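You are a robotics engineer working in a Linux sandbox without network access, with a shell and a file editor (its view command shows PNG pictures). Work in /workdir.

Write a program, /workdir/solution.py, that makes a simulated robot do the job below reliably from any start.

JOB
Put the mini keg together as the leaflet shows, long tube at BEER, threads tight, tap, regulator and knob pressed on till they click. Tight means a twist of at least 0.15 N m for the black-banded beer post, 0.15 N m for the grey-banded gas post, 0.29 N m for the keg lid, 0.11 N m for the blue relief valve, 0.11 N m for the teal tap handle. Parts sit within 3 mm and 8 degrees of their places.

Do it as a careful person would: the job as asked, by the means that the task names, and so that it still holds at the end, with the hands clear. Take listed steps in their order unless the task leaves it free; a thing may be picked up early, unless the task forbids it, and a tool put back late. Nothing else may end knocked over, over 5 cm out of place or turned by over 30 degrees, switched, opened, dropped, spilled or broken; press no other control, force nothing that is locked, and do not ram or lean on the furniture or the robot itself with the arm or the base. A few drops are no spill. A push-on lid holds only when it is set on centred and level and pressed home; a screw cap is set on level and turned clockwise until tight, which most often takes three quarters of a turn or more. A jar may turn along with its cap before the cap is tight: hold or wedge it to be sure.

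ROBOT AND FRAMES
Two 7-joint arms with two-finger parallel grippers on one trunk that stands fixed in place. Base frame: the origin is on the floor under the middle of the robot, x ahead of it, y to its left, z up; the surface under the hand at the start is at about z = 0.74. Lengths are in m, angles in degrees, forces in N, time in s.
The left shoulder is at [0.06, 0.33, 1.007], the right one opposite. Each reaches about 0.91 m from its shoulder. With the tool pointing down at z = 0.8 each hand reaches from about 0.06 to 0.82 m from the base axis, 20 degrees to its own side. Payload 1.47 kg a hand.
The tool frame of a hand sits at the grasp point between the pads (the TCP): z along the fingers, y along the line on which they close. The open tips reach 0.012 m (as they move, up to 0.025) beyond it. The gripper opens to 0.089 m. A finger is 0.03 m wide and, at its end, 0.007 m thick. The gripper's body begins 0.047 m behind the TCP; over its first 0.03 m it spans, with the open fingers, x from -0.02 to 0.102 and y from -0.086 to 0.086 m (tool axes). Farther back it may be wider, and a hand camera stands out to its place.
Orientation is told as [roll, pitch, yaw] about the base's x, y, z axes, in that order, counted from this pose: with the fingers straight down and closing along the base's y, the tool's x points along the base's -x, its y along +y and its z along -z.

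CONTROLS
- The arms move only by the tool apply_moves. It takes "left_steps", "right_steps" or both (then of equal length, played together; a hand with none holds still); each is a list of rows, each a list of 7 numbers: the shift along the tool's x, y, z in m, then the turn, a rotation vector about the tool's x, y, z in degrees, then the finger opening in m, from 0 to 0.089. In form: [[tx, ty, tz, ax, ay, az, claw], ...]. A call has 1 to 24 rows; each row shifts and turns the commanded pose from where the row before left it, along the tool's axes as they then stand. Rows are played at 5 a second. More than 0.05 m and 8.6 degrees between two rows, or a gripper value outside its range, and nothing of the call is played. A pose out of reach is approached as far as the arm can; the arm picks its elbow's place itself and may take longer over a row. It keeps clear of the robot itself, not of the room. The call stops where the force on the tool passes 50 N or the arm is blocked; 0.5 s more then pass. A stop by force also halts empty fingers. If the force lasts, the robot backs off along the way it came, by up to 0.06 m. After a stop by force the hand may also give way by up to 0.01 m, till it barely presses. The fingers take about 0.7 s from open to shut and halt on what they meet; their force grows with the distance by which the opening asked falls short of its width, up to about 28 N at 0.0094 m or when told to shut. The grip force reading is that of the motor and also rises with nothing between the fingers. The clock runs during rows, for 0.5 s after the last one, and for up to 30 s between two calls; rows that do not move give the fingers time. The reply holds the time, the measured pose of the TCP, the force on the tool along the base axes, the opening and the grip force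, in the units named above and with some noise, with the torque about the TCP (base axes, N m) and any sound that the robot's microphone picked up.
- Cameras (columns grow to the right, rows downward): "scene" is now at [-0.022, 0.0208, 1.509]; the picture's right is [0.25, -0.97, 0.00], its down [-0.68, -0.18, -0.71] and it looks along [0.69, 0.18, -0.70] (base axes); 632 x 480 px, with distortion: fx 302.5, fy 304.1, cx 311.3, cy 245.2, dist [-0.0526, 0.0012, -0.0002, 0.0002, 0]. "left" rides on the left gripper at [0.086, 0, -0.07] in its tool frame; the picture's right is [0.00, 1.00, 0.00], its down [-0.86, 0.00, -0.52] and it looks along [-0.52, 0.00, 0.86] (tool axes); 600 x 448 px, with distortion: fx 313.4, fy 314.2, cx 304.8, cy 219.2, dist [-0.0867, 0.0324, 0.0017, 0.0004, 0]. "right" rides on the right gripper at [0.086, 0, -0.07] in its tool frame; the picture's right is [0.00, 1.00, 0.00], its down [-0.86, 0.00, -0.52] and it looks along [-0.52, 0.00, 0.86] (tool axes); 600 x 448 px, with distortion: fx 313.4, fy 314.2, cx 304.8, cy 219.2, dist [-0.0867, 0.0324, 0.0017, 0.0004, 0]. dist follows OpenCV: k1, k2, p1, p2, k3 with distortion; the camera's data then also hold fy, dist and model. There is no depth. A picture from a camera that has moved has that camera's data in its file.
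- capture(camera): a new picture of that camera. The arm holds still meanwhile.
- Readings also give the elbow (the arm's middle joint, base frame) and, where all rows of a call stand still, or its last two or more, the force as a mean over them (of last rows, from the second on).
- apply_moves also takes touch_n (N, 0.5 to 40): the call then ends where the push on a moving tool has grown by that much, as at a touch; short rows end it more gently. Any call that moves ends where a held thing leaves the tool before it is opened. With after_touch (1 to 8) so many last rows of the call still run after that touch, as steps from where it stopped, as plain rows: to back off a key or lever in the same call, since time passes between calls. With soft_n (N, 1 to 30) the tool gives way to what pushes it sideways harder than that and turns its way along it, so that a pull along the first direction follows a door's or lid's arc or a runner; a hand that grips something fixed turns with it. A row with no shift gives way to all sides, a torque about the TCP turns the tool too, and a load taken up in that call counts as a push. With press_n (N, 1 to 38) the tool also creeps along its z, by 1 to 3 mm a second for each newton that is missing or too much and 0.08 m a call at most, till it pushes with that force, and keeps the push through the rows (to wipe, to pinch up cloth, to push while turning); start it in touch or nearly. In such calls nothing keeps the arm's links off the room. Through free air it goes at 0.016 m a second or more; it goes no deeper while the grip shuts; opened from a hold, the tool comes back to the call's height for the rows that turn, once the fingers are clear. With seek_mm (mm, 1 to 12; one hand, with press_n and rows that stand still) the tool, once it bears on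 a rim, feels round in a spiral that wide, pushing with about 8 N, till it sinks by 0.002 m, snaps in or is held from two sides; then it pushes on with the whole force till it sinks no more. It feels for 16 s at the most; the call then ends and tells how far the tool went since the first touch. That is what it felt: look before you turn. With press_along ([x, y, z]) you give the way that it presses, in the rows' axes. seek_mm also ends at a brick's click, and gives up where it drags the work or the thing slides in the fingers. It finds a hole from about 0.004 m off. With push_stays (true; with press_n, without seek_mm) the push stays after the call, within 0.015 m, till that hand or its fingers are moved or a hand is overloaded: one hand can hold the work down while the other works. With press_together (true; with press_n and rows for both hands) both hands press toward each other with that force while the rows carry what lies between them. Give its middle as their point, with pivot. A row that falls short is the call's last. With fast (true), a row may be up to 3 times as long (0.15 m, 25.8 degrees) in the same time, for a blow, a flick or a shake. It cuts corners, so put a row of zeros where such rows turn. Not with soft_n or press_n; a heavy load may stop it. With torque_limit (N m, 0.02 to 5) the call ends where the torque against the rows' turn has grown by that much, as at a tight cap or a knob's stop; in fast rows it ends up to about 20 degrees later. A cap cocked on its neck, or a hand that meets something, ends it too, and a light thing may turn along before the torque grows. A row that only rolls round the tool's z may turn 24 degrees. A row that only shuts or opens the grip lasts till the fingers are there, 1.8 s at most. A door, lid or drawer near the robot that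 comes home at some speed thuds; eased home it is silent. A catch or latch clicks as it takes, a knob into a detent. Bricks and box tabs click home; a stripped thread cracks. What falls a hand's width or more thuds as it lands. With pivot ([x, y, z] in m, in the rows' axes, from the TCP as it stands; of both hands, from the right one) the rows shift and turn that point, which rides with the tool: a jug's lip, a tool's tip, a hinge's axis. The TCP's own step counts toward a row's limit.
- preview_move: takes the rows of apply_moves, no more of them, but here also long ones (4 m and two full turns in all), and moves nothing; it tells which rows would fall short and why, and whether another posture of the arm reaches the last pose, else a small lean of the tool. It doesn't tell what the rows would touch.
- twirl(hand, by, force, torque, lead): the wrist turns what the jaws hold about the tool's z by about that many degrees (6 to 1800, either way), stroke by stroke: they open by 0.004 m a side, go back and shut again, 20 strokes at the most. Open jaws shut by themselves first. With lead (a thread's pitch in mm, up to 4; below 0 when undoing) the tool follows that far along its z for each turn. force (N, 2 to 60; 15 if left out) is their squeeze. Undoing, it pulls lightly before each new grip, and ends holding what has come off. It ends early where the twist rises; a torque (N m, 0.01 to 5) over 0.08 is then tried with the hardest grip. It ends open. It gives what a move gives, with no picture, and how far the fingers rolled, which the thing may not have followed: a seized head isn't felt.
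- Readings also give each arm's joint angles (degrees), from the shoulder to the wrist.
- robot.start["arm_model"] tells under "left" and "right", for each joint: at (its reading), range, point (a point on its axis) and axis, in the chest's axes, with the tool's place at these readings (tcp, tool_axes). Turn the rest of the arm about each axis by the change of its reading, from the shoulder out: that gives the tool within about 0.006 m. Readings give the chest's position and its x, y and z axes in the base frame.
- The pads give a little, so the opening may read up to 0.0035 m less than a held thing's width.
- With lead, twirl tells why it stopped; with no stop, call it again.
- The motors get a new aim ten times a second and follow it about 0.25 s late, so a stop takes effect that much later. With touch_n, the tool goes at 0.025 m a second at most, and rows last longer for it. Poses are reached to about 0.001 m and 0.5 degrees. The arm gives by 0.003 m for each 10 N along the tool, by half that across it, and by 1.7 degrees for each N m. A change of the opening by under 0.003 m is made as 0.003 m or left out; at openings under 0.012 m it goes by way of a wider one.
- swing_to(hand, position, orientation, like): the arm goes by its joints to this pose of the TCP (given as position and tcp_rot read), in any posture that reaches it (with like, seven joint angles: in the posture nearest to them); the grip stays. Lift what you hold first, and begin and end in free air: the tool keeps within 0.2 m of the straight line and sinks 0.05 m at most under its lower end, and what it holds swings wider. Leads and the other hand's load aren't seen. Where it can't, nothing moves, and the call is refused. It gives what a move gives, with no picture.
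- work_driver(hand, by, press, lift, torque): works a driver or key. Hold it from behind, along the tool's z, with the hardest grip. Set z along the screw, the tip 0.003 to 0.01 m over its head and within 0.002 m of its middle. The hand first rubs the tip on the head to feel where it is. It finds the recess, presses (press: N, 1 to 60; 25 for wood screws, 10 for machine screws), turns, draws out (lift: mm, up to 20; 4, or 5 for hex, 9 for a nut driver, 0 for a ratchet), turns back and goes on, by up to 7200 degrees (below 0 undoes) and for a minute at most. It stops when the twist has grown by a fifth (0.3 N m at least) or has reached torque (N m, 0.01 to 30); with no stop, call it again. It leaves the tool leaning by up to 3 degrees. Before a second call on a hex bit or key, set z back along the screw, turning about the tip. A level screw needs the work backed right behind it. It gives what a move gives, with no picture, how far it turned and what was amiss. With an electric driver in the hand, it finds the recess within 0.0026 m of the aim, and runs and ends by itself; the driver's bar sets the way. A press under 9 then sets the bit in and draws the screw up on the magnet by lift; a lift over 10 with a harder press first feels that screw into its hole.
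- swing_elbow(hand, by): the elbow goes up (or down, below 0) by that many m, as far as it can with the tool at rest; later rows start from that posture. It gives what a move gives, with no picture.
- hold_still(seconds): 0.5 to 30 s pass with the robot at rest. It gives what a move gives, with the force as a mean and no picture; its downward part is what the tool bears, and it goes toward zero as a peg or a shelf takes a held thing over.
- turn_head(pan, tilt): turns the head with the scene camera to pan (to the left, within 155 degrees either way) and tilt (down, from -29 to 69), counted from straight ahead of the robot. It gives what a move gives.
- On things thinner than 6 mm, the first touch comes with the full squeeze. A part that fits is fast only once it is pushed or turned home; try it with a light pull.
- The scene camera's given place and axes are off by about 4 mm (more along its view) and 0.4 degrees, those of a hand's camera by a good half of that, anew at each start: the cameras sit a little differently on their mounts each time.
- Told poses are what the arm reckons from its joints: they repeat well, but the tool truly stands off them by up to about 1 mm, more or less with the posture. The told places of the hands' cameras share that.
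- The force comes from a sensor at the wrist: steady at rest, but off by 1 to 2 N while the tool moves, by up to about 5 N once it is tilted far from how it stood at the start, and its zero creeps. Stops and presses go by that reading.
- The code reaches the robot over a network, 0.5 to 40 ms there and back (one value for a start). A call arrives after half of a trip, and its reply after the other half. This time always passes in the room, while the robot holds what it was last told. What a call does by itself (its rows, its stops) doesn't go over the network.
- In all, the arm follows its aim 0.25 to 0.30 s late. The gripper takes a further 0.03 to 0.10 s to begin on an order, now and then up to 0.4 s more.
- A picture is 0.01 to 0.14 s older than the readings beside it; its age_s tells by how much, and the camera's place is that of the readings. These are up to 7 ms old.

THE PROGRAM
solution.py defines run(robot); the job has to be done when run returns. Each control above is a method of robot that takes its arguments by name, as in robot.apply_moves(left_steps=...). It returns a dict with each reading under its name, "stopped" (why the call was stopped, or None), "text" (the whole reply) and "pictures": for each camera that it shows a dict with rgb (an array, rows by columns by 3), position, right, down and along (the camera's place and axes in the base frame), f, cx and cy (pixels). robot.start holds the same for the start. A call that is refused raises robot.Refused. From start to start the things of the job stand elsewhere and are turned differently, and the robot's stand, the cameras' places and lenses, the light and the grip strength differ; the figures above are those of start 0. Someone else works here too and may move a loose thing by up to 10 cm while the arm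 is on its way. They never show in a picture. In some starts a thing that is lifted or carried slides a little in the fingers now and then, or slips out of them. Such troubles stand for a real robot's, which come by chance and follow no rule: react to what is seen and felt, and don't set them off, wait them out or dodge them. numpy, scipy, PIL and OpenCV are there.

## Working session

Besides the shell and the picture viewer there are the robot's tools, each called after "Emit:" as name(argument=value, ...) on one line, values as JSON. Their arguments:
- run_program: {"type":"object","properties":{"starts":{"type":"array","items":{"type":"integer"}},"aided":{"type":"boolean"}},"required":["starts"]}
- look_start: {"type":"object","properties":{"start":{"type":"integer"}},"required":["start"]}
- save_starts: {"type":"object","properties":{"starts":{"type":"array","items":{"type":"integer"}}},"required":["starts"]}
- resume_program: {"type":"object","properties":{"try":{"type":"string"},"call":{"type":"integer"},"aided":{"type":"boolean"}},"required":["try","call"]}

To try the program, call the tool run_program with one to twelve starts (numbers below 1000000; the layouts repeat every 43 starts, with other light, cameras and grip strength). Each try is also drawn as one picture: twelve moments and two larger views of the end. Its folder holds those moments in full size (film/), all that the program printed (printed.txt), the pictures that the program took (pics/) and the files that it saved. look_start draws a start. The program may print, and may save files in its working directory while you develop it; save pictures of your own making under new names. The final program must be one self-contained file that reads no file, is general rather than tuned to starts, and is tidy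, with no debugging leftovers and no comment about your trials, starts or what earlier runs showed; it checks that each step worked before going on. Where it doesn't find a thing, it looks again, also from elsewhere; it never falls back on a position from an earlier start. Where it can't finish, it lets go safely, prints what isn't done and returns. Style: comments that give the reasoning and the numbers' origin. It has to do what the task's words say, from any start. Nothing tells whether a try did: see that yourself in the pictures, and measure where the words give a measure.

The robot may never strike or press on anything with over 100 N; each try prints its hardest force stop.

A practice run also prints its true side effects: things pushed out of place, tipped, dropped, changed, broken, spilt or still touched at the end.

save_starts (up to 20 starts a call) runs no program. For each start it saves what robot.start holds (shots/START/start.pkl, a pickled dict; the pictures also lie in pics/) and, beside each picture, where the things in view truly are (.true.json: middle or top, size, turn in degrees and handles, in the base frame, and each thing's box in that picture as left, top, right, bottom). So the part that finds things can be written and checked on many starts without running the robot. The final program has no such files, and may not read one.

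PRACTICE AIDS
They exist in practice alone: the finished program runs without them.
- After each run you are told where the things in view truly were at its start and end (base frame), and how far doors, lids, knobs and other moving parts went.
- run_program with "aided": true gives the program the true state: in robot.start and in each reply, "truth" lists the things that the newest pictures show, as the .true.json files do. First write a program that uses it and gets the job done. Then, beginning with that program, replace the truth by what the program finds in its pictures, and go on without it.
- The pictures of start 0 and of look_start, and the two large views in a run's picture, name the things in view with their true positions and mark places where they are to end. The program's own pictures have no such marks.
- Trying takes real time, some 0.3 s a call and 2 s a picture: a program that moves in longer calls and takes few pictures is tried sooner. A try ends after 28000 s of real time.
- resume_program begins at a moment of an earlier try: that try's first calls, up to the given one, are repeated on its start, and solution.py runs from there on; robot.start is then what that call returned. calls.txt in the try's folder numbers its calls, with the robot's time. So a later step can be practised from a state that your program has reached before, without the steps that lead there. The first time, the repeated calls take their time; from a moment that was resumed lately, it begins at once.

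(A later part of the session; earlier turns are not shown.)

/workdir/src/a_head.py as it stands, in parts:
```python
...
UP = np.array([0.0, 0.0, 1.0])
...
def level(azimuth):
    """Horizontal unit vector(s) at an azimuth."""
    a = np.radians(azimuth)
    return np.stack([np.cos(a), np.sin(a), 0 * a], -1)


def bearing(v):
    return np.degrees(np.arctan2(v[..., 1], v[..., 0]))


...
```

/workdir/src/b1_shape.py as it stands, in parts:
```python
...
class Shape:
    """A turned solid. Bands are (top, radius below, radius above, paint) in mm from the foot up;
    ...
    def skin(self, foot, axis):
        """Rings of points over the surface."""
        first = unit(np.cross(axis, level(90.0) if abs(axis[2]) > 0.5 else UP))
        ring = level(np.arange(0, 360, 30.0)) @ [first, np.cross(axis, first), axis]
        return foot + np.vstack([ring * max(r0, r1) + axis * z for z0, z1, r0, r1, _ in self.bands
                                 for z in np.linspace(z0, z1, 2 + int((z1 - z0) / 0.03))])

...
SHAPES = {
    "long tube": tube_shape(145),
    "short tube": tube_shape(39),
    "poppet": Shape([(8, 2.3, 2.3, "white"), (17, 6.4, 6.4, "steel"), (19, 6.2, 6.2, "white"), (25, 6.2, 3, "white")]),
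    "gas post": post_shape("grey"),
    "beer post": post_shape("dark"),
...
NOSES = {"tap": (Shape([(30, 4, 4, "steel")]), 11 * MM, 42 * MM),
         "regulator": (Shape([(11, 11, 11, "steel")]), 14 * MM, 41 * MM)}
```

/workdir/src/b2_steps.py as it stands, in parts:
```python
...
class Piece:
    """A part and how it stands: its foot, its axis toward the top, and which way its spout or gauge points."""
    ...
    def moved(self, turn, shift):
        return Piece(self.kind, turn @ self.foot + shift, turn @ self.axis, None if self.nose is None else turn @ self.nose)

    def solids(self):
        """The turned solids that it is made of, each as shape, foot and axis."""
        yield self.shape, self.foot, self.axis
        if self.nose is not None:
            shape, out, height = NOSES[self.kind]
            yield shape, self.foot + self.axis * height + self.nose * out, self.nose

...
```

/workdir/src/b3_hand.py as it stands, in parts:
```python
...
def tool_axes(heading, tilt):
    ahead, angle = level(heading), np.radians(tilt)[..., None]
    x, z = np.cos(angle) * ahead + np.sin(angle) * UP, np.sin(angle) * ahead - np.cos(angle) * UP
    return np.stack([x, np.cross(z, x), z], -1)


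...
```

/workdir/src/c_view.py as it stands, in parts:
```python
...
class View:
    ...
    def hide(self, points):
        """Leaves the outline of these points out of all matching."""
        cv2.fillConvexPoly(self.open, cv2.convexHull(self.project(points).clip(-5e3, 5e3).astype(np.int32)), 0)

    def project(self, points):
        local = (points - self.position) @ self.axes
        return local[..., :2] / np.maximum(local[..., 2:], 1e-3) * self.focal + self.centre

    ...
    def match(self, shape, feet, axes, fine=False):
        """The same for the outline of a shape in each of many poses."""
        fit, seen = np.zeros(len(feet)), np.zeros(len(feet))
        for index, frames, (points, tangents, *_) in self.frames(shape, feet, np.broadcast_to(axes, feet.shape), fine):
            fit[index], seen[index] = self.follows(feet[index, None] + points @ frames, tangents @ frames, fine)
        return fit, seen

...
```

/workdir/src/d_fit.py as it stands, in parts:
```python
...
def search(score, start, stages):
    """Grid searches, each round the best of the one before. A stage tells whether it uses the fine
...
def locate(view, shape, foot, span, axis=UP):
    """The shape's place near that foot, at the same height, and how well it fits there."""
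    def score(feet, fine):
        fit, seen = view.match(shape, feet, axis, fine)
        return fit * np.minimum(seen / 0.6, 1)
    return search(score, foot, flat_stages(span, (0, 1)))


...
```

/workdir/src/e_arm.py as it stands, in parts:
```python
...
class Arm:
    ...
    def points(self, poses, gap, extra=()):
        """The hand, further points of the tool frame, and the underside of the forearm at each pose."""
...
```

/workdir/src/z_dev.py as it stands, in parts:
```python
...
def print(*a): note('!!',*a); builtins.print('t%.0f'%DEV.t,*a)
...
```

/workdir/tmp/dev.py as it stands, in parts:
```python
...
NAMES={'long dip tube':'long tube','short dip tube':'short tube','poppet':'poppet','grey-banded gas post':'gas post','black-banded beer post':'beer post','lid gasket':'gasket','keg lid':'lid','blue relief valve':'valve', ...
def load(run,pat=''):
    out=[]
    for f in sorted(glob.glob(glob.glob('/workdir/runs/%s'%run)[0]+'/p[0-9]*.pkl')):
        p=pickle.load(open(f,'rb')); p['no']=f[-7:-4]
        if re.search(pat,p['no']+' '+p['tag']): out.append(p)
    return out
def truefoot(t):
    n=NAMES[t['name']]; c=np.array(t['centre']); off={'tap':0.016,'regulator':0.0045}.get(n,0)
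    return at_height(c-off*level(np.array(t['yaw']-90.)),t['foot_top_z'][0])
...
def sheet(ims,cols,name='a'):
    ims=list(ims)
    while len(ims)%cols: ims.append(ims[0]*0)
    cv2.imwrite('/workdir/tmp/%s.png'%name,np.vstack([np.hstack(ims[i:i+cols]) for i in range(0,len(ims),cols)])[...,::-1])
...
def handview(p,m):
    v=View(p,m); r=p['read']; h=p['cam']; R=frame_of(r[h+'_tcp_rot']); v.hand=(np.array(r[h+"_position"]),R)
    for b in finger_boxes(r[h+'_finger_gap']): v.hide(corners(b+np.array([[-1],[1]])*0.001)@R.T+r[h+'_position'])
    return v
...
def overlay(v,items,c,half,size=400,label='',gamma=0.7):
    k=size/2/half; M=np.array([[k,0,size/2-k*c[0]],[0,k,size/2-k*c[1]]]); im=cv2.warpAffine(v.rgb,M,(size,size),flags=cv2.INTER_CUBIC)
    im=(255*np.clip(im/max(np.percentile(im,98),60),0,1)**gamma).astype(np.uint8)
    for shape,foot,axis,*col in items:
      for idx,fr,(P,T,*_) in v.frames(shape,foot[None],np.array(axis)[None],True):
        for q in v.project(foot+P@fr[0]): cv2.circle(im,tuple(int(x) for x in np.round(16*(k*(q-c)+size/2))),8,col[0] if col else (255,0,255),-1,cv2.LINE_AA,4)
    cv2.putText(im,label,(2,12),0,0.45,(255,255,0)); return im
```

```bash
cd /workdir; cat tmp/lg.sh; awk '/== plan valve/,/== plan tap/' runs/023_start0/log.txt | cut -c1-190 | head -70
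```

```text
#!/bin/sh
# lg.sh RUN from-regex count
grep -A${3:-40} -m1 -E "$2" /workdir/runs/$1*/log.txt | sed -e 's/ q3=.* q7=-*[0-9]*//' -e 's/t[0-9]*\.[0-9] \([lr]\) /\1 /' | cut -c1-${4:-200}
== plan valve left cost 3.1 tilt -10 width 21 pick [  0.4479   0.0829   0.7747 225.     -10.    ] place [  0.6011   0.1002   0.9577   0.     -10.    ]
#359 t543.6 l fly n11 fast=1.0 0.4477 0.0820 0.8094 h-134.5 t-10.0 F-0.5,-0.4,0.3  g35.0/0 q3=29 q7=-78 
#360   pic 040 take valve
      confirm err [-0.7  0.   0. ] nose None moved 0.0
#361 t546.1 l take n9 touch_=5.0 0.4477 0.0826 0.7743 h-134.5 t-10.0 F-0.6,-0.5,0.4  g35.0/0 q3=26 q7=-73 
#362 t547.1 l take n1  0.4477 0.0826 0.7743 h-134.5 t-10.0 F-0.3,-0.5,0.2  g20.9/28 q3=26 q7=-73 
#363 t548.1 l rise n2  0.4477 0.0830 0.8093 h-134.5 t-10.0 F-0.2,-0.8,-0.1  g20.9/28 q3=29 q7=-78 
#364 t553.5 l fly n24  0.5763 0.0991 0.9928 h-0.0 t-10.3 F-0.2,-0.4,0.0  g20.9/28 q3=16 q7=26 
#365 t554.3 l fly n1  0.5763 0.0991 0.9941 h-0.1 t-10.3 F-0.1,-0.3,0.1  g20.9/28 q3=16 q7=26 
#366   pic 041 sight valve
      in hand true-believed (heading frame) [-0.2  0.2  0.2] tilt 2 nose None
      sight: in hand moved [-1.2  0.   0.2] lean 0.1 -0.2 keg moved [-0.4 -0.8  0. ] site [-0.   0.1  0. ]
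#367 t555.5 l set_on n2  0.6017 0.0992 0.9940 h-0.1 t-9.9 F0.4,-0.7,0.1  g20.9/28 q3=16 q7=26 
#368 t557.1 l set_on n5  0.6017 0.0988 0.9619 h-0.1 t-9.9 F0.2,-0.8,0.3  g20.9/28 q3=15 q7=26 
#369 t558.7 l lower n5 touch_=7.0 0.6020 0.0990 0.9575 h-0.1 t-9.8 F-2.5,0.9,6.1  g20.9/28 q3=16 q7=25 
      SET aim err [-0.4  0.6] heading frame [-0.4 -0.6] foot z 0.9232
#370 t561.1 l screw n1  0.6019 0.1004 0.9563 h-0.0 t-9.9 F0.0,-0.6,0.1  g20.9/10 q3=15 q7=25 
#371 t566.1 l stroke n16 torque=0.07,fast=1.0 0.5976 0.1000 0.9544 h177.2 t-9.6 F-8.8,4.3,5.0 T0.22,0.24,0.06 g20.5/11 q3=46 q7=-143 
#372 t567.5 l screw n1  0.5976 0.1001 0.9543 h177.1 t-9.6 F0.2,-1.1,-0.3  g31.2/0 q3=46 q7=-144 
#373 t571.7 l screw n18 fast=1.0 0.6023 0.0978 0.9559 h136.8 t-10.5 F0.1,-0.5,0.4  g31.2/0 q3=-5 q7=155 
#374 t572.7 l screw n1  0.6022 0.0977 0.9559 h136.8 t-10.5 F-0.4,-1.0,0.2  g20.9/8 q3=-5 q7=155 
#375 t578.9 l stroke n24 torque=0.07,fast=1.0 0.6002 0.1003 0.9552 h-147.7 t-10.0 F0.0,1.8,0.6 T0.10,-0.05,0.04 g20.9/9 q3=36 q7=-108 
#376 t580.1 l stroke n3 torque=0.07,fast=1.0 0.6001 0.1001 0.9552 h176.9 t-10.2 F-0.8,3.2,-1.0 T0.17,0.01,0.05 g20.9/9 q3=45 q7=-144 
#377 t581.5 l screw n1  0.6001 0.1001 0.9553 h176.8 t-10.2 F-0.2,-0.7,0.3  g31.2/0 q3=45 q7=-144 
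#378 t585.9 l screw n19 fast=1.0 0.5998 0.0972 0.9585 h136.6 t-10.3 F-0.1,-0.5,0.3  g31.2/0 q3=-6 q7=155 
#379 t586.9 l screw n1  0.6013 0.0987 0.9590 h137.0 t-10.5 F3.9,0.0,-0.1  g20.9/8 q3=-6 q7=155 
#380 t592.7 l stroke n24 torque=0.07,fast=1.0 0.5999 0.1001 0.9562 h-147.4 t-10.2 F0.5,2.5,1.8 T0.15,-0.07,0.02 g20.9/9 q3=35 q7=-108 
#381 t593.9 l stroke n3 torque=0.07,fast=1.0 0.5997 0.1002 0.9561 h176.8 t-10.2 F1.6,3.9,3.5 T0.21,-0.04,0.05 g20.9/9 q3=45 q7=-144 
#382 t595.3 l screw n1  0.5997 0.1003 0.9561 h176.7 t-10.2 F0.0,-0.8,0.4  g31.2/0 q3=45 q7=-144 
#383 t599.7 l screw n19 fast=1.0 0.5987 0.0954 0.9539 h136.6 t-10.1 F0.2,-1.1,0.4  g31.2/0 q3=-6 q7=155 
#384 t600.7 l screw n1  0.6013 0.0985 0.9542 h136.9 t-10.3 F5.5,1.3,0.1  g20.9/8 q3=-6 q7=155 
#385 t607.9 l stroke n24 torque=0.07,fast=1.0 0.5967 0.0981 0.9539 h-145.9 t-9.8 F-0.5,0.5,0.0 T0.13,0.03,-0.04 g20.9/9 q3=36 q7=-106 row 24: the torque grew by the amount asked
#386 t608.9 l twist n1  0.5979 0.0980 0.9537 h-145.4 t-9.7 F-0.1,-0.4,0.3 T0.07,-0.01,0.02 g31.2/0 q3=36 q7=-105 
#387 t610.1 l twist n3  0.5979 0.0980 0.9537 h-145.4 t-9.7 F-0.4,-0.5,0.0 T0.08,-0.06,0.01 g31.2/0 q3=36 q7=-105 
#388 t611.1 l twist n1  0.5976 0.0984 0.9538 h-145.4 t-9.7 F-1.8,0.9,0.5 T0.11,0.00,0.03 g20.9/28 q3=36 q7=-105 
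#389 t612.3 l twist n3  0.5976 0.0984 0.9538 h-145.4 t-9.7 F-1.9,1.3,0.2 T0.12,-0.01,0.02 g20.9/28 q3=36 q7=-105 
#390 t613.4 l stroke n19 torque=0.14 0.5975 0.0985 0.9538 h-147.4 t-9.9 F-1.2,0.6,0.1 T0.03,0.01,-0.02 g20.9/28 q3=36 q7=-107 row 3: the torque grew by the amount asked
#391 t614.6 l twist n3  0.5975 0.0985 0.9538 h-147.4 t-9.9 F-0.6,-0.3,0.3 T0.08,-0.01,-0.02 g20.9/28 q3=36 q7=-107 
#392 t615.6 l twist n1  0.5975 0.0985 0.9538 h-147.4 t-9.9 F-0.1,-0.7,0.1 T0.10,-0.02,0.02 g30.4/0 q3=36 q7=-107 
#393 t616.8 l twist n3  0.5975 0.0985 0.9538 h-147.4 t-9.9 F-0.2,-0.8,0.2 T0.11,-0.03,0.02 g30.4/0 q3=36 q7=-107 
#394 t617.8 l twist n1  0.5975 0.0985 0.9538 h-147.4 t-9.9 F-0.1,-0.7,0.0 T0.12,-0.01,0.02 g20.9/28 q3=36 q7=-107 
#395 t619.0 l twist n3  0.5975 0.0985 0.9538 h-147.4 t-9.9 F-0.1,-0.6,0.3 T0.10,0.00,0.02 g20.9/28 q3=36 q7=-107 
#396 t620.2 l stroke n18 torque=0.14 0.5974 0.0986 0.9540 h-151.2 t-9.9 F-0.6,-0.4,0.4 T0.07,0.01,-0.01 g20.9/28 q3=37 q7=-111 row 3: the torque grew by the amount asked
#397 t621.4 l twist n3  0.5974 0.0986 0.9540 h-151.2 t-9.9 F-0.9,-0.5,0.4 T0.10,-0.05,0.00 g20.9/28 q3=37 q7=-111 
#398 t622.4 l twist n1  0.5974 0.0986 0.9540 h-151.2 t-9.9 F-0.1,-0.7,0.4 T0.11,-0.01,0.02 g30.4/0 q3=37 q7=-111 
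#399 t623.6 l twist n3  0.5974 0.0986 0.9540 h-151.2 t-9.9 F0.0,-0.9,0.2 T0.14,0.00,0.02 g30.4/0 q3=37 q7=-111 
#400 t624.8 l twist n1  0.5974 0.0987 0.9540 h-151.2 t-9.9 F-0.1,-0.9,0.3 T0.14,0.01,0.02 g20.9/28 q3=37 q7=-111 
#401 t626.0 l twist n3  0.5974 0.0986 0.9540 h-151.2 t-9.9 F-0.1,-0.5,0.5 T0.09,0.01,0.02 g20.9/27 q3=37 q7=-111 
#402 t627.0 l stroke n16 torque=0.14 0.5974 0.0987 0.9540 h-152.9 t-9.8 F-0.2,0.0,0.1 T0.12,0.01,-0.10 g20.9/27 q3=37 q7=-113 row 3: the torque grew by the amount asked
#403 t628.2 l twist n3  0.5974 0.0987 0.9540 h-152.9 t-9.8 F-0.3,-0.1,0.1 T0.11,0.01,-0.10 g20.9/28 q3=37 q7=-113 
#404 t629.2 l twist n1  0.5975 0.0985 0.9542 h-152.5 t-9.8 F-0.1,-0.3,0.3 T0.04,0.00,0.01 g30.4/0 q3=37 q7=-112 
#405 t630.4 l twist n3  0.5975 0.0985 0.9542 h-152.5 t-9.8 F0.0,-0.5,0.4 T0.08,0.01,0.02 g30.4/0 q3=37 q7=-112 
#406 t631.4 l twist n1  0.5974 0.0987 0.9543 h-152.5 t-9.8 F-0.3,0.1,0.3 T0.05,0.03,0.02 g20.5/28 q3=37 q7=-112 
#407 t632.6 l twist n3  0.5974 0.0987 0.9543 h-152.5 t-9.8 F-0.7,0.2,0.2 T0.06,-0.04,0.02 g20.5/28 q3=37 q7=-112 
#408 t633.5 l stroke n16 torque=0.14 0.5974 0.0987 0.9543 h-153.4 t-9.7 F0.1,-0.2,0.1 T0.17,0.02,-0.12 g20.5/27 q3=37 q7=-114 row 2: the torque grew by the amount asked
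#409 t634.7 l twist n3  0.5974 0.0987 0.9543 h-153.4 t-9.7 F-0.3,-0.4,0.4 T0.17,0.01,-0.12 g20.5/28 q3=37 q7=-114 
#410 t635.7 l release n1  0.5975 0.0987 0.9543 h-152.9 t-9.7 F-0.4,-0.6,0.3  g30.4/0 q3=37 q7=-113 
#411 t636.7 l rise n2  0.5968 0.0988 0.9893 h-153.2 t-9.8 F-0.1,-0.5,0.0  g30.4/0 q3=38 q7=-115 
#412   pic 042 check valve
      CHECK valve [-0.5  0.6 -1. ] tilt 0 yaw 16.0
== plan tap right cost 2.2 tilt -5 width 27 pick [ 0.6635 -0.1351  0.784  44.     -5.    ] place [   0.6006    0.0314    0.972  -179.8549   -5.    ]
```

```bash
cd /workdir; awk '/== plan lid/,/== plan valve/' runs/023_start0/log.txt | cut -c1-170 | sed -n '8,62p'
```

```text
#223 t357.9 l fly n14  0.5714 0.0710 0.9850 h45.0 t-0.3 F-0.2,0.3,-0.6  g56.6/27 q3=3 q7=72 
#224   pic 038 sight lid
      in hand true-believed (heading frame) [ 0.1  0.4 -0.2] tilt 0 nose None
      sight: in hand moved [-0.5  0.   0. ] lean -0.0 -0.1 keg moved [1.2 1.5 0. ] site [-0.  0.  0.]
#225 t359.2 l set_on n3  0.6003 0.1003 0.9851 h45.0 t-0.3 F-0.5,-0.5,-0.4  g56.6/28 q3=2 q7=68 
#226 t360.8 l set_on n5  0.6002 0.1002 0.9459 h45.0 t-0.3 F0.4,-0.3,-0.3  g56.6/28 q3=2 q7=68 
#227 t362.4 l lower n5 touch_=7.0 0.6001 0.0998 0.9408 h44.9 t-0.4 F-2.5,0.3,4.6  g56.6/28 q3=2 q7=68 
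      SET aim err [0.9 0.5] heading frame [1.  0.2] foot z 0.9150
#228 t364.2 l screw n1  0.5997 0.0998 0.9404 h45.0 t-0.4 F-0.6,-0.3,0.2  g56.6/12 q3=2 q7=68 
#229 t368.4 l stroke n10 torque=0.07,fast=1.0 0.5988 0.1003 0.9365 h176.9 t-0.3 F-5.8,0.9,1.3 T0.02,0.15,0.04 g56.6/11 q3=36 q7=-149 
#230 t369.8 l screw n1  0.5989 0.1003 0.9366 h176.7 t-0.3 F-0.1,-0.1,0.6  g66.9/0 q3=36 q7=-149 
#231 t374.2 l screw n19 fast=1.0 0.6013 0.0992 0.9382 h137.2 t-0.5 F0.0,0.0,0.4  g66.9/0 q3=-13 q7=157 
#232 t375.2 l screw n1  0.6012 0.0990 0.9383 h137.2 t-0.5 F-0.4,-0.4,0.6  g57.8/13 q3=-13 q7=157 
#233 t380.4 l stroke n14 torque=0.07,fast=1.0 0.6005 0.1005 0.9359 h176.9 t-0.3 F-0.6,1.2,0.4 T0.04,-0.02,0.03 g57.8/13 q3=35 q7=-149 
#234 t381.4 l screw n1  0.6005 0.0992 0.9362 h176.9 t-0.3 F-0.1,-0.1,0.4  g67.3/0 q3=35 q7=-149 
#235 t385.6 l screw n18 fast=1.0 0.6009 0.0993 0.9363 h137.2 t-0.5 F0.4,0.0,0.2  g67.3/0 q3=-13 q7=156 
#236 t386.6 l screw n1  0.6009 0.0992 0.9363 h137.2 t-0.5 F0.2,0.0,0.2  g57.8/15 q3=-13 q7=156 
#237 t392.4 l stroke n14 torque=0.07,fast=1.0 0.5983 0.1004 0.9343 h176.8 t-0.1 F-3.8,2.5,3.6 T0.06,0.02,0.06 g56.6/13 q3=35 q7=-149 
#238 t393.8 l screw n1  0.5983 0.1004 0.9342 h176.6 t-0.0 F-0.1,-0.4,0.2  g66.9/0 q3=35 q7=-150 
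#239 t398.2 l screw n19 fast=1.0 0.6004 0.0992 0.9328 h136.8 t-0.6 F-0.2,-0.4,0.6  g66.9/0 q3=-14 q7=156 
#240 t399.2 l screw n1  0.6006 0.0994 0.9329 h136.8 t-0.6 F-0.2,-0.3,0.6  g57.8/13 q3=-14 q7=156 
#241 t402.8 l stroke n14 torque=0.07,fast=1.0 0.5999 0.1008 0.9307 h-127.1 t-0.2 F-0.6,0.5,0.5 T0.05,0.01,-0.16 g57.8/13 q3=26 q7=-96 row 13: the torque grew by the amoun
#242 t403.8 l twist n1  0.6000 0.1007 0.9308 h-126.5 t-0.2 F0.0,-0.1,0.5 T0.01,0.00,0.00 g66.1/0 q3=25 q7=-96 
#243 t405.0 l twist n3  0.6000 0.1008 0.9307 h-126.5 t-0.2 F0.0,-0.1,0.6 T0.01,0.00,0.01 g66.1/0 q3=25 q7=-96 
#244 t406.7 l twist n1  0.5999 0.1008 0.9307 h-126.5 t-0.2 F1.3,-0.8,0.8 T-0.18,-0.29,-0.05 g57.8/28 q3=25 q7=-96 
#245 t407.9 l twist n3  0.5999 0.1008 0.9306 h-126.5 t-0.2 F1.6,-1.2,0.7 T0.19,0.17,0.01 g57.8/28 q3=25 q7=-96 
#246 t409.0 l stroke n24 torque=0.38 0.5997 0.1004 0.9306 h-129.1 t-0.5 F0.8,0.4,-0.1 T-0.06,-0.07,-0.40 g57.8/28 q3=26 q7=-98 row 3: the torque grew by the amount asked
#247 t410.2 l twist n3  0.5996 0.1004 0.9306 h-128.7 t-0.5 F1.0,-1.4,0.1 T0.17,0.20,-0.28 g57.8/27 q3=26 q7=-98 
#248 t411.2 l twist n1  0.5998 0.1006 0.9306 h-128.2 t-0.5 F0.1,-0.3,0.5 T0.04,0.01,0.01 g66.9/0 q3=26 q7=-97 
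#249 t412.4 l twist n3  0.5998 0.1005 0.9306 h-128.2 t-0.5 F0.1,-0.3,0.4 T0.04,0.01,0.01 g66.9/0 q3=26 q7=-97 
#250 t414.0 l twist n1  0.5998 0.1005 0.9306 h-128.2 t-0.5 F-2.0,0.6,1.9 T0.02,-0.04,0.03 g57.8/28 q3=26 q7=-97 
#251 t415.2 l twist n3  0.5998 0.1005 0.9305 h-128.2 t-0.5 F1.4,-1.3,0.5 T-0.08,-0.25,-0.04 g57.8/28 q3=26 q7=-97 
#252 t416.1 l stroke n24 torque=0.33 0.5998 0.1005 0.9305 h-128.9 t-0.2 F-1.6,1.0,1.8 T0.30,0.23,-0.24 g57.8/28 q3=26 q7=-98 row 2: the torque grew by the amount asked
#253 t417.3 l twist n3  0.5998 0.1005 0.9304 h-128.7 t-0.2 F-2.1,0.9,2.1 T0.15,0.13,-0.09 g57.8/28 q3=26 q7=-98 
#254 t418.3 l twist n1  0.5998 0.1005 0.9304 h-128.2 t-0.2 F0.0,-0.6,0.2 T0.10,0.00,0.00 g66.9/0 q3=26 q7=-97 
#255 t419.5 l twist n3  0.5998 0.1005 0.9304 h-128.2 t-0.2 F-0.2,-0.6,0.4 T0.08,-0.03,0.00 g66.9/0 q3=26 q7=-97 
#256 t421.1 l twist n1  0.5998 0.1005 0.9304 h-128.2 t-0.2 F-1.7,0.4,1.9 T0.03,0.03,0.01 g57.8/28 q3=26 q7=-97 
#257 t422.3 l twist n3  0.5998 0.1005 0.9302 h-128.2 t-0.2 F-1.6,0.1,0.4 T-0.22,-0.45,-0.06 g57.8/27 q3=26 q7=-97 
#258 t423.2 l stroke n24 torque=0.32 0.5997 0.1004 0.9303 h-129.1 t-0.3 F0.4,-0.3,0.2 T-0.14,-0.34,-0.35 g57.8/28 q3=26 q7=-98 row 2: the torque grew by the amount asked
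#259 t424.4 l twist n3  0.5997 0.1004 0.9302 h-128.8 t-0.2 F0.5,-1.0,0.2 T-0.20,-0.37,-0.25 g57.8/28 q3=26 q7=-98 
#260 t425.4 l twist n1  0.5997 0.1003 0.9303 h-128.3 t-0.2 F-0.3,-0.4,0.6 T0.05,-0.05,0.00 g66.9/0 q3=26 q7=-97 
#261 t426.6 l twist n3  0.5997 0.1003 0.9304 h-128.3 t-0.2 F-0.1,-0.6,0.4 T0.08,-0.02,0.01 g66.9/0 q3=26 q7=-97 
#262 t428.4 l twist n1  0.5997 0.1003 0.9303 h-128.3 t-0.2 F0.0,-0.5,0.3 T-0.23,-0.49,-0.07 g57.8/28 q3=26 q7=-97 
#263 t429.6 l twist n3  0.5997 0.1003 0.9302 h-128.3 t-0.2 F0.5,-0.9,0.2 T-0.15,-0.42,-0.08 g57.8/28 q3=26 q7=-97 
#264 t430.5 l stroke n24 torque=0.29 0.5999 0.1006 0.9302 h-129.3 t-0.2 F2.4,-0.5,0.1 T0.02,-0.03,-0.44 g57.8/28 q3=26 q7=-98 row 2: the torque grew by the amount asked
#265 t431.7 l twist n3  0.5999 0.1006 0.9301 h-129.0 t-0.2 F1.9,-0.6,0.1 T-0.07,-0.30,-0.29 g57.8/28 q3=26 q7=-98 
#266 t432.7 l twist n1  0.5999 0.1006 0.9301 h-128.5 t-0.2 F-0.2,-0.4,0.1 T0.06,-0.02,0.00 g66.9/0 q3=26 q7=-98 
#267 t433.9 l twist n3  0.5999 0.1006 0.9301 h-128.5 t-0.2 F-0.1,-0.4,0.2 T0.05,-0.01,0.00 g66.9/0 q3=26 q7=-98 
#268 t435.6 l twist n1  0.5999 0.1006 0.9301 h-128.5 t-0.2 F2.0,-1.5,0.3 T0.20,0.14,-0.01 g57.8/28 q3=26 q7=-98 
#269 t436.8 l twist n3  0.5999 0.1006 0.9299 h-128.6 t-0.2 F1.5,-1.3,0.4 T0.05,-0.09,-0.06 g57.8/28 q3=26 q7=-98 
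#270 t437.8 l stroke n24 torque=0.32 0.5997 0.1004 0.9300 h-129.7 t-0.2 F-0.2,0.6,0.2 T-0.21,-0.33,-0.40 g57.8/28 q3=26 q7=-99 row 3: the torque grew by the amount asked
#271 t438.9 l twist n3  0.5997 0.1003 0.9299 h-129.3 t-0.1 F0.7,-0.9,0.0 T-0.14,-0.20,-0.29 g57.8/28 q3=26 q7=-98 
#272 t439.9 l twist n1  0.5999 0.1005 0.9300 h-128.8 t-0.1 F0.0,0.1,0.1 T-0.03,0.00,0.00 g66.9/0 q3=26 q7=-98 
#273 t441.1 l twist n3  0.5999 0.1005 0.9300 h-128.8 t-0.1 F0.1,-0.1,0.2 T0.01,0.02,0.00 g66.9/0 q3=26 q7=-98 
#274 t442.7 l twist n1  0.5999 0.1005 0.9300 h-128.8 t-0.1 F-2.0,1.1,1.8 T-0.12,-0.09,0.03 g57.8/28 q3=26 q7=-98 
```

```bash
cd /workdir; ls runs/023_start0 | grep -v pkl; cat runs/023_start0/printed.txt | cut -c1-600 | head -60; python3 -c "
import pickle
p=pickle.load(open('runs/023_start0/p054.pkl','rb'))
for t in p['truth']: print(t)
" 2>&1 | cut -c1-330
```

```text
calls.txt
film
film.png
log.txt
pics
printed.txt
solution.py
t671 BAD CONFIRM regulator
real 1197 cpu 19
{'name': 'long dip tube', 'centre': [0.601, 0.033, 0.844], 'size': [0.014, 0.014, 0.145], 'yaw': -63.0, 'tilt': 0, 'foot_top_z': [0.772, 0.917]}
{'name': 'short dip tube', 'centre': [0.599, 0.169, 0.897], 'size': [0.014, 0.014, 0.039], 'yaw': -155.0, 'tilt': 0, 'foot_top_z': [0.878, 0.917]}
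{'name': 'lid gasket', 'centre': [0.6, 0.101, 0.903], 'size': [0.058, 0.058, 0.006], 'yaw': -91.0, 'tilt': 0, 'foot_top_z': [0.9, 0.906]}
{'name': 'black-banded beer post', 'centre': [0.6, 0.033, 0.92], 'size': [0.024, 0.028, 0.04], 'yaw': 11.0, 'tilt': 0, 'foot_top_z': [0.9, 0.94]}
{'name': 'black beer tap', 'centre': [0.584, 0.033, 0.959], 'size': [0.032, 0.064, 0.064], 'yaw': -88.0, 'tilt': 0, 'foot_top_z': [0.927, 0.991]}
{'name': 'grey-banded gas post', 'centre': [0.599, 0.169, 0.92], 'size': [0.024, 0.028, 0.04], 'yaw': 11.0, 'tilt': 0, 'foot_top_z': [0.9, 0.94]}
{'name': 'grey gas regulator', 'centre': [0.594, 0.169, 0.958], 'size': [0.032, 0.041, 0.064], 'yaw': -89.0, 'tilt': 0, 'foot_top_z': [0.927, 0.99]}
{'name': 'keg lid', 'centre': [0.6, 0.101, 0.915], 'size': [0.058, 0.058, 0.018], 'yaw': 15.0, 'tilt': 0, 'foot_top_z': [0.906, 0.924]}
{'name': 'blue relief valve', 'centre': [0.6, 0.101, 0.929], 'size': [0.021, 0.021, 0.021], 'yaw': 16.0, 'tilt': 0, 'foot_top_z': [0.918, 0.939]}
{'name': 'teal tap handle', 'centre': [0.6, 0.033, 1.006], 'size': [0.026, 0.026, 0.055], 'yaw': -116.0, 'tilt': 0, 'foot_top_z': [0.979, 1.034]}
{'name': 'yellow pressure knob', 'centre': [0.599, 0.169, 0.986], 'size': [0.028, 0.027, 0.015], 'yaw': 165.0, 'tilt': 0, 'foot_top_z': [0.979, 0.994]}
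{'name': 'mini keg', 'centre': [0.6, 0.101, 0.843], 'size': [0.204, 0.204, 0.207], 'yaw': -89.0, 'tilt': 0, 'foot_top_z': [0.74, 0.947]}
{'name': 'tube stand', 'centre': [0.658, 0.355, 0.754], 'size': [0.19, 0.06, 0.028], 'yaw': -68.0, 'tilt': 0, 'foot_top_z': [0.74, 0.768]}
{'name': 'leaflet', 'centre': [0.938, 0.074, 0.973], 'size': [0.42, 0.193, 0.265], 'yaw': -89.0, 'tilt': 0, 'foot_top_z': [0.84, 1.105]}
{'name': 'knurled bonnet', 'centre': [0.46, -0.5, 0.75], 'size': [0.03, 0.03, 0.02], 'yaw': 90.0, 'tilt': 0, 'foot_top_z': [0.74, 0.76]}
{'name': 'leaflet riser', 'centre': [0.939, 0.074, 0.79], 'size': [0.44, 0.2, 0.1], 'yaw': -89.0, 'tilt': 0, 'foot_top_z': [0.74, 0.84]}
```

```bash
cd /workdir; cat > tmp/t29.py <<'E'
exec(open('/workdir/tmp/dev.py').read())
ims=[]
for run,pat in [('023_start0','(take|check) (reg|knob|hand|tap)'),('023_start14','(take|check) (reg|tap|hand)')]:
    for p in load(run,pat):
        v=handview(p,p['mount']); kind=p['tag'].split(' ',1)[1]
        t=[t for t in p['truth'] if NAMES.get(t['name'])==kind]
        if not t: continue
        t=t[0]; P=Piece(kind,truefoot(t),UP,level(t['yaw']-90.) if kind in NOSES else None)
        f,s=locate(v,P.shape,P.foot,0.003); P.foot=f
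        c=v.project(P.middle); half=0.045/np.linalg.norm(P.middle-v.position)*313
        ims.append(overlay(v,list(P.solids()),c,half,size=400,label=run[4:]+' '+p['no']+p['tag']+' %.2f'%s))
sheet(ims,4)
E
python3 tmp/t29.py
```

```text
(no output)
```

View /workdir/tmp/a.png

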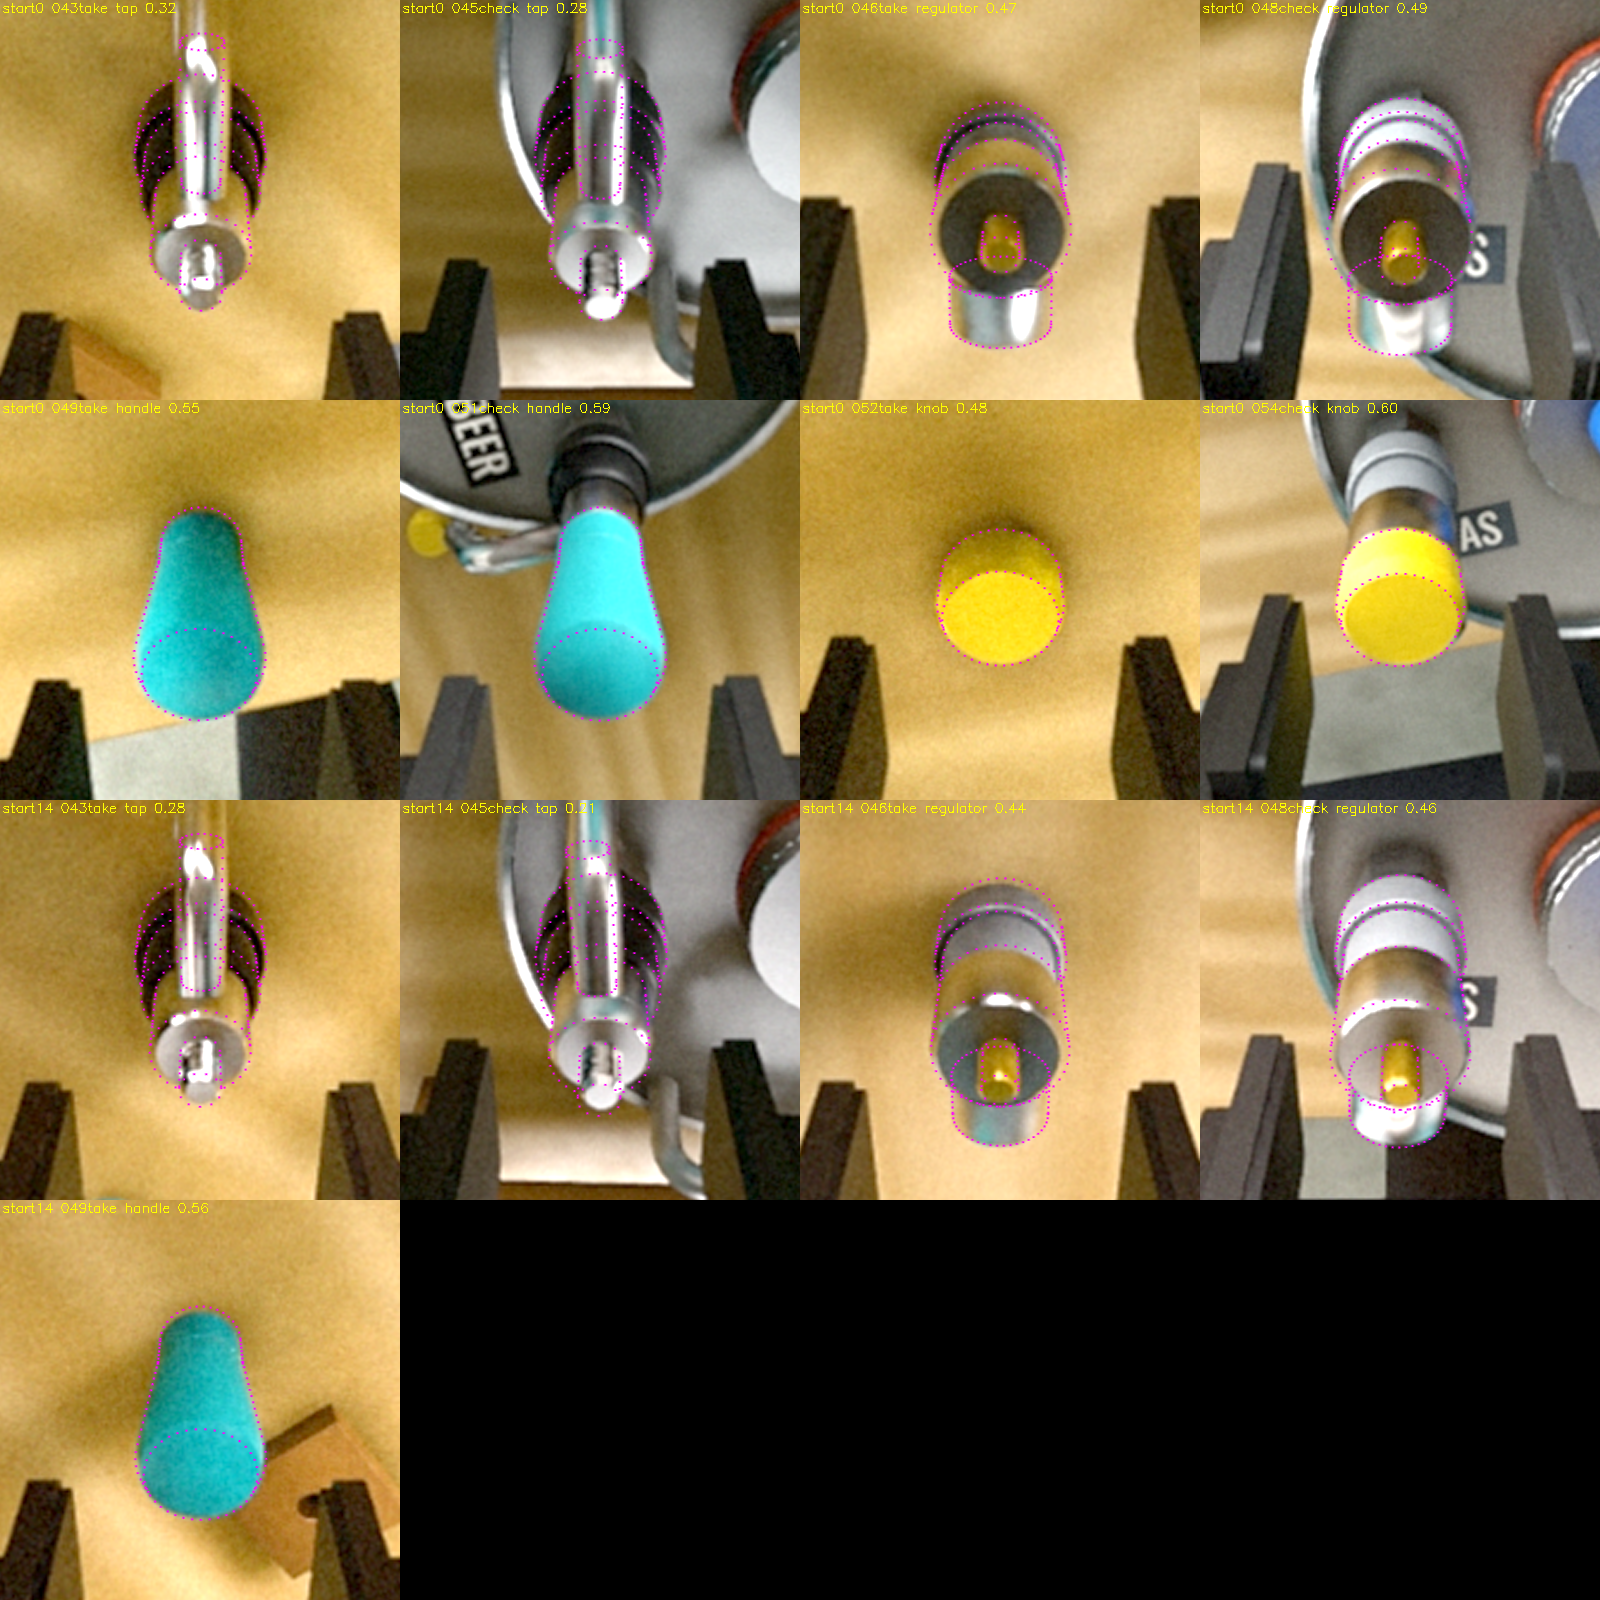

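```bash
cd /workdir; cat > tmp/t30.py <<'E'
exec(open('/workdir/tmp/dev.py').read())
kind=sys.argv[1]
data=[]
for run in ['023_start0','023_start14']:
    for p in load(run,'(take|check|sight) '):
        if p['mount'] is None: continue
        v=handview(p,p['mount'])
        for t in p['truth']:
            if NAMES.get(t['name'])==kind and t['tilt']<1:
                f=truefoot(t); px=v.project(f); d=np.linalg.norm(f-v.position)
                if p['held'] and p['held'][0]==kind: continue
                if kind in('tap','regulator') and f[2]>0.8 and p['todo']<=(2 if kind=='tap' else 1) and 'check' in p['tag']: continue
                if p['held']: v.hide(Piece(*p['held']).moved(v.hand[1],v.hand[0]).points())
                if d<0.3 and 30<px[0]<570 and 20<px[1]<400:
                    if kind in NOSES: v.hide(NOSES[kind][0].skin(f+UP*NOSES[kind][2]+level(t['yaw']-90.)*0.016,level(t['yaw']-90.)))
                    g,s=locate(v,SHAPES[kind],f,0.0035)
                    if s>0.22 and v.match(SHAPES[kind],g[None],UP)[1][0]>0.6: data.append((v,g,f,p['no']))
data=sorted(data,key=lambda d:np.linalg.norm(d[1]-d[0].position))[:14]
print(kind,len(data))
def ev(b,bores):
    S=Shape(b,bores); r=[search(lambda F,fine:v.match(S,F,UP,True)[0],g,[(True,(0.0012,0.0004),(0.0012,0.0004),(0,1)),(True,(0.0002,0.0002),(0.0002,0.0002),(0,1))]) for v,g,f,_ in data]
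    return np.mean([s for _,s in r]),np.array([tool_axes(bearing(v.hand[1][:,0]),0.).T@(q[0]-f)*1000 for q,(v,g,f,_) in zip(r,data)])
M={'tap':([16,14,15,13.5,30,10.2,50.5,9,52,3.8],lambda x:[(x[1],x[0],x[0],'dark'),(x[2]+.01,x[0],x[3]+.5,'dark'),(x[4],x[3],x[3],'dark'),(x[6],x[5],x[5],'steel'),(x[8],x[5],x[7],'steel'),(64,x[9],x[9],'steel')],(10,0)),
'regulator':([16,14,15,13.5,30,13.2,50.5,12,52,3.5],lambda x:[(x[1],x[0],x[0],'grey'),(x[2]+.01,x[0],x[3]+.5,'grey'),(x[4],x[3],x[3],'grey'),(x[6],x[5],x[5],'steel'),(x[8],x[5],x[7],'steel'),(63.5,x[9],x[9],'yellow')],(10,0)),
'handle':([9,2,10,12,10,12.8,49,10.8],lambda x:[(x[1],x[0],x[2],'teal'),(x[3],x[2],x[4],'teal'),(x[6],x[4],x[5],'teal'),(55,x[5],x[7],'teal')],(4.5,0)),
'knob':([14,10,14,12.5],lambda x:[(x[1],x[0],x[2],'yellow'),(15,x[2],x[3],'yellow')],(3.7,0)),
'valve':([10.5,15,10.5,8.5],lambda x:[(6,3.5,3.5,'yellow'),(x[1],x[0],x[2],'blue'),(21,x[2],x[3],'blue')],(0,0)),
'lid':([29,16.5,28,4.2],lambda x:[(x[1],x[0],x[0],'steel'),(18,x[0],x[2],'steel')],(23,4.2)),
'gas post':([12.9,18,10.8,25,9.7,37,8],lambda x:[(x[1],x[0],x[0],'steel'),(x[3],x[2],x[2],'grey'),(x[5],x[4],x[4],'steel'),(40,x[4],x[6],'steel')],(7,3))}
x,mk,bores=M[kind]; x=np.array(x,float); S=SHAPES[kind]
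b,e=ev([(b[1]*1000,b[2]*1000,b[3]*1000,b[4]) for b in S.bands],[r*1000 for r in S.bores]); print('old %.3f'%b,e.mean(0).round(1),e.std(0).round(1))
b,e=ev(mk(x),bores)
for d in (1,0.5,0.3,0.2):
    for i in range(len(x)):
        for s in(-1,1):
            for rep in range(4):
                y=x.copy(); y[i]+=s*d; B=mk(y)
                if not all(np.diff([0]+[q[0] for q in B])>0.3): break
                c,e2=ev(B,bores)
                if c>b: b,x,e=c,y,e2
                else: break
print('new %.3f'%b,[tuple(np.round(q[:3],1).tolist()) for q in mk(x)],e.mean(0).round(1),e.std(0).round(1))
E
(for k in tap handle valve lid; do python3 tmp/t30.py $k; done) > tmp/o1 2>&1 & (for k in regulator knob "gas post"; do python3 tmp/t30.py "$k"; done) > tmp/o2 2>&1; wait; cat tmp/o1 tmp/o2
```

```text
tap 9
old 0.442 [0.3 0.6 0. ] [1.3 1.1 0. ]
new 0.475 [(13.7, 15.5, 15.5), (14.0, 15.5, 14.0), (31.4, 13.5, 13.5), (50.8, 10.5, 10.5), (53.0, 10.5, 8.7), (64.0, 3.6, 3.6)] [0.5 0.4 0. ] [1.1 1.1 0. ]
handle 6
old 0.518 [1.8 0.4 0. ] [1.3 0.6 0. ]
new 0.580 [(3.5, 6.3, 10.0), (11.0, 10.0, 10.0), (49.1, 10.0, 12.5), (55.0, 12.5, 11.6)] [2.6 0.7 0. ] [1.1 0.8 0. ]
valve 14
old 0.614 [-0.4  0.9  0. ] [0.8 0.9 0. ]
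new 0.658 [(6.0, 3.5, 3.5), (17.9, 10.5, 10.5), (21.0, 10.5, 7.8)] [-0.1  0.7  0. ] [0.8 0.8 0. ]
lid 14
old 0.482 [0.2 0.2 0. ] [0.8 0.7 0. ]
new 0.510 [(17.5, 28.7, 28.7), (18.0, 28.7, 29.0)] [0.1 0.3 0. ] [0.8 0.8 0. ]
regulator 8
old 0.458 [-0.   0.1  0. ] [0.6 0.4 0. ]
new 0.550 [(13.8, 15.9, 15.9), (14.9, 15.9, 13.8), (31.4, 13.3, 13.3), (50.0, 13.7, 13.7), (52.3, 13.7, 12.3), (63.5, 4.0, 4.0)] [0.2 0.1 0. ] [0.7 0.5 0. ]
knob 5
old 0.522 [-0.4  0.5  0. ] [0.4 1.1 0. ]
new 0.531 [(10.5, 14.0, 14.2), (15.0, 14.2, 12.3)] [-0.3  0.5  0. ] [0.3 1.1 0. ]
gas post 14
old 0.417 [-0.1 -0.3  0. ] [1.3 1.1 0. ]
new 0.469 [(17.9, 8.8, 8.8), (24.8, 11.3, 11.3), (37.7, 9.7, 9.7), (40.0, 9.7, 8.3)] [-0.4 -0.3  0. ] [1.3 1.  0. ]
```

```bash
cd /workdir; sed -i 's|    return np.mean(\[s for _,s in r\]),np.array(\(.*\))$|    e=np.array(\1); return np.mean([s for _,s in r])-0.03*e[:,0].mean()**2,e|' tmp/t30.py; sed -i 's|(True,(0.0012,0.0004),(0.0012,0.0004),(0,1))|(False,(0.0024,0.0008),(0.0024,0.0008),(0,1)),(True,(0.0008,0.0004),(0.0008,0.0004),(0,1))|' tmp/t30.py
sed -i "s|^'handle':.*|'handle':([9.5,2,10,12,10,12.8,45,12,51,8],lambda x:[(x[1],x[0],x[2],'teal'),(x[3],x[2],x[4],'teal'),(x[6],x[4],x[5],'teal'),(x[8],x[5],x[7],'teal'),(55,x[7],x[9],'teal')],(4.5,0)),|" tmp/t30.py; python3 tmp/t30.py handle
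cat > tmp/t31.py <<'E'
exec(open('/workdir/tmp/dev.py').read())
ims=[]
for run in ['023_start0','023_start14']:
  ps=load(run); m={p['cam']:p['mount'] for p in ps if p['mount'] is not None}
  for kind in ('handle','tap','regulator'):
    c=[]
    for p in ps:
        if p['cam']=='scene' or (p['held'] and p['held'][0]==kind): continue
        v=handview(p,m[p['cam']])
        for t in p['truth']:
            if NAMES.get(t['name'])==kind:
                f=truefoot(t); d=v.position-f-UP*0.03; px=v.project(f)
                if 30<px[0]<570 and 20<px[1]<420: c.append((np.hypot(*d[:2])/np.linalg.norm(d)**2,v,f,t))
    for _,v,f,t in sorted(c,key=lambda c:-c[0])[:3 if kind=='handle' else 2][-2:]:
        P=Piece(kind,f,UP,level(t['yaw']-90.) if kind in NOSES else None); ims.append(overlay(v,list(P.solids()),v.project(P.middle),0.055/np.linalg.norm(P.middle-v.position)*313,size=300))
sheet(ims,6)
E
python3 tmp/t31.py
```

```text
handle 6
old 0.419 [1.8 0.4 0. ] [1.3 0.6 0. ]
new 0.544 [(0.5, 10.7, 11.0), (9.8, 11.0, 10.5), (45.0, 10.5, 13.0), (51.4, 13.0, 12.3), (55.0, 12.3, 7.5)] [-0.1  0.   0. ] [0.8 0.7 0. ]
```

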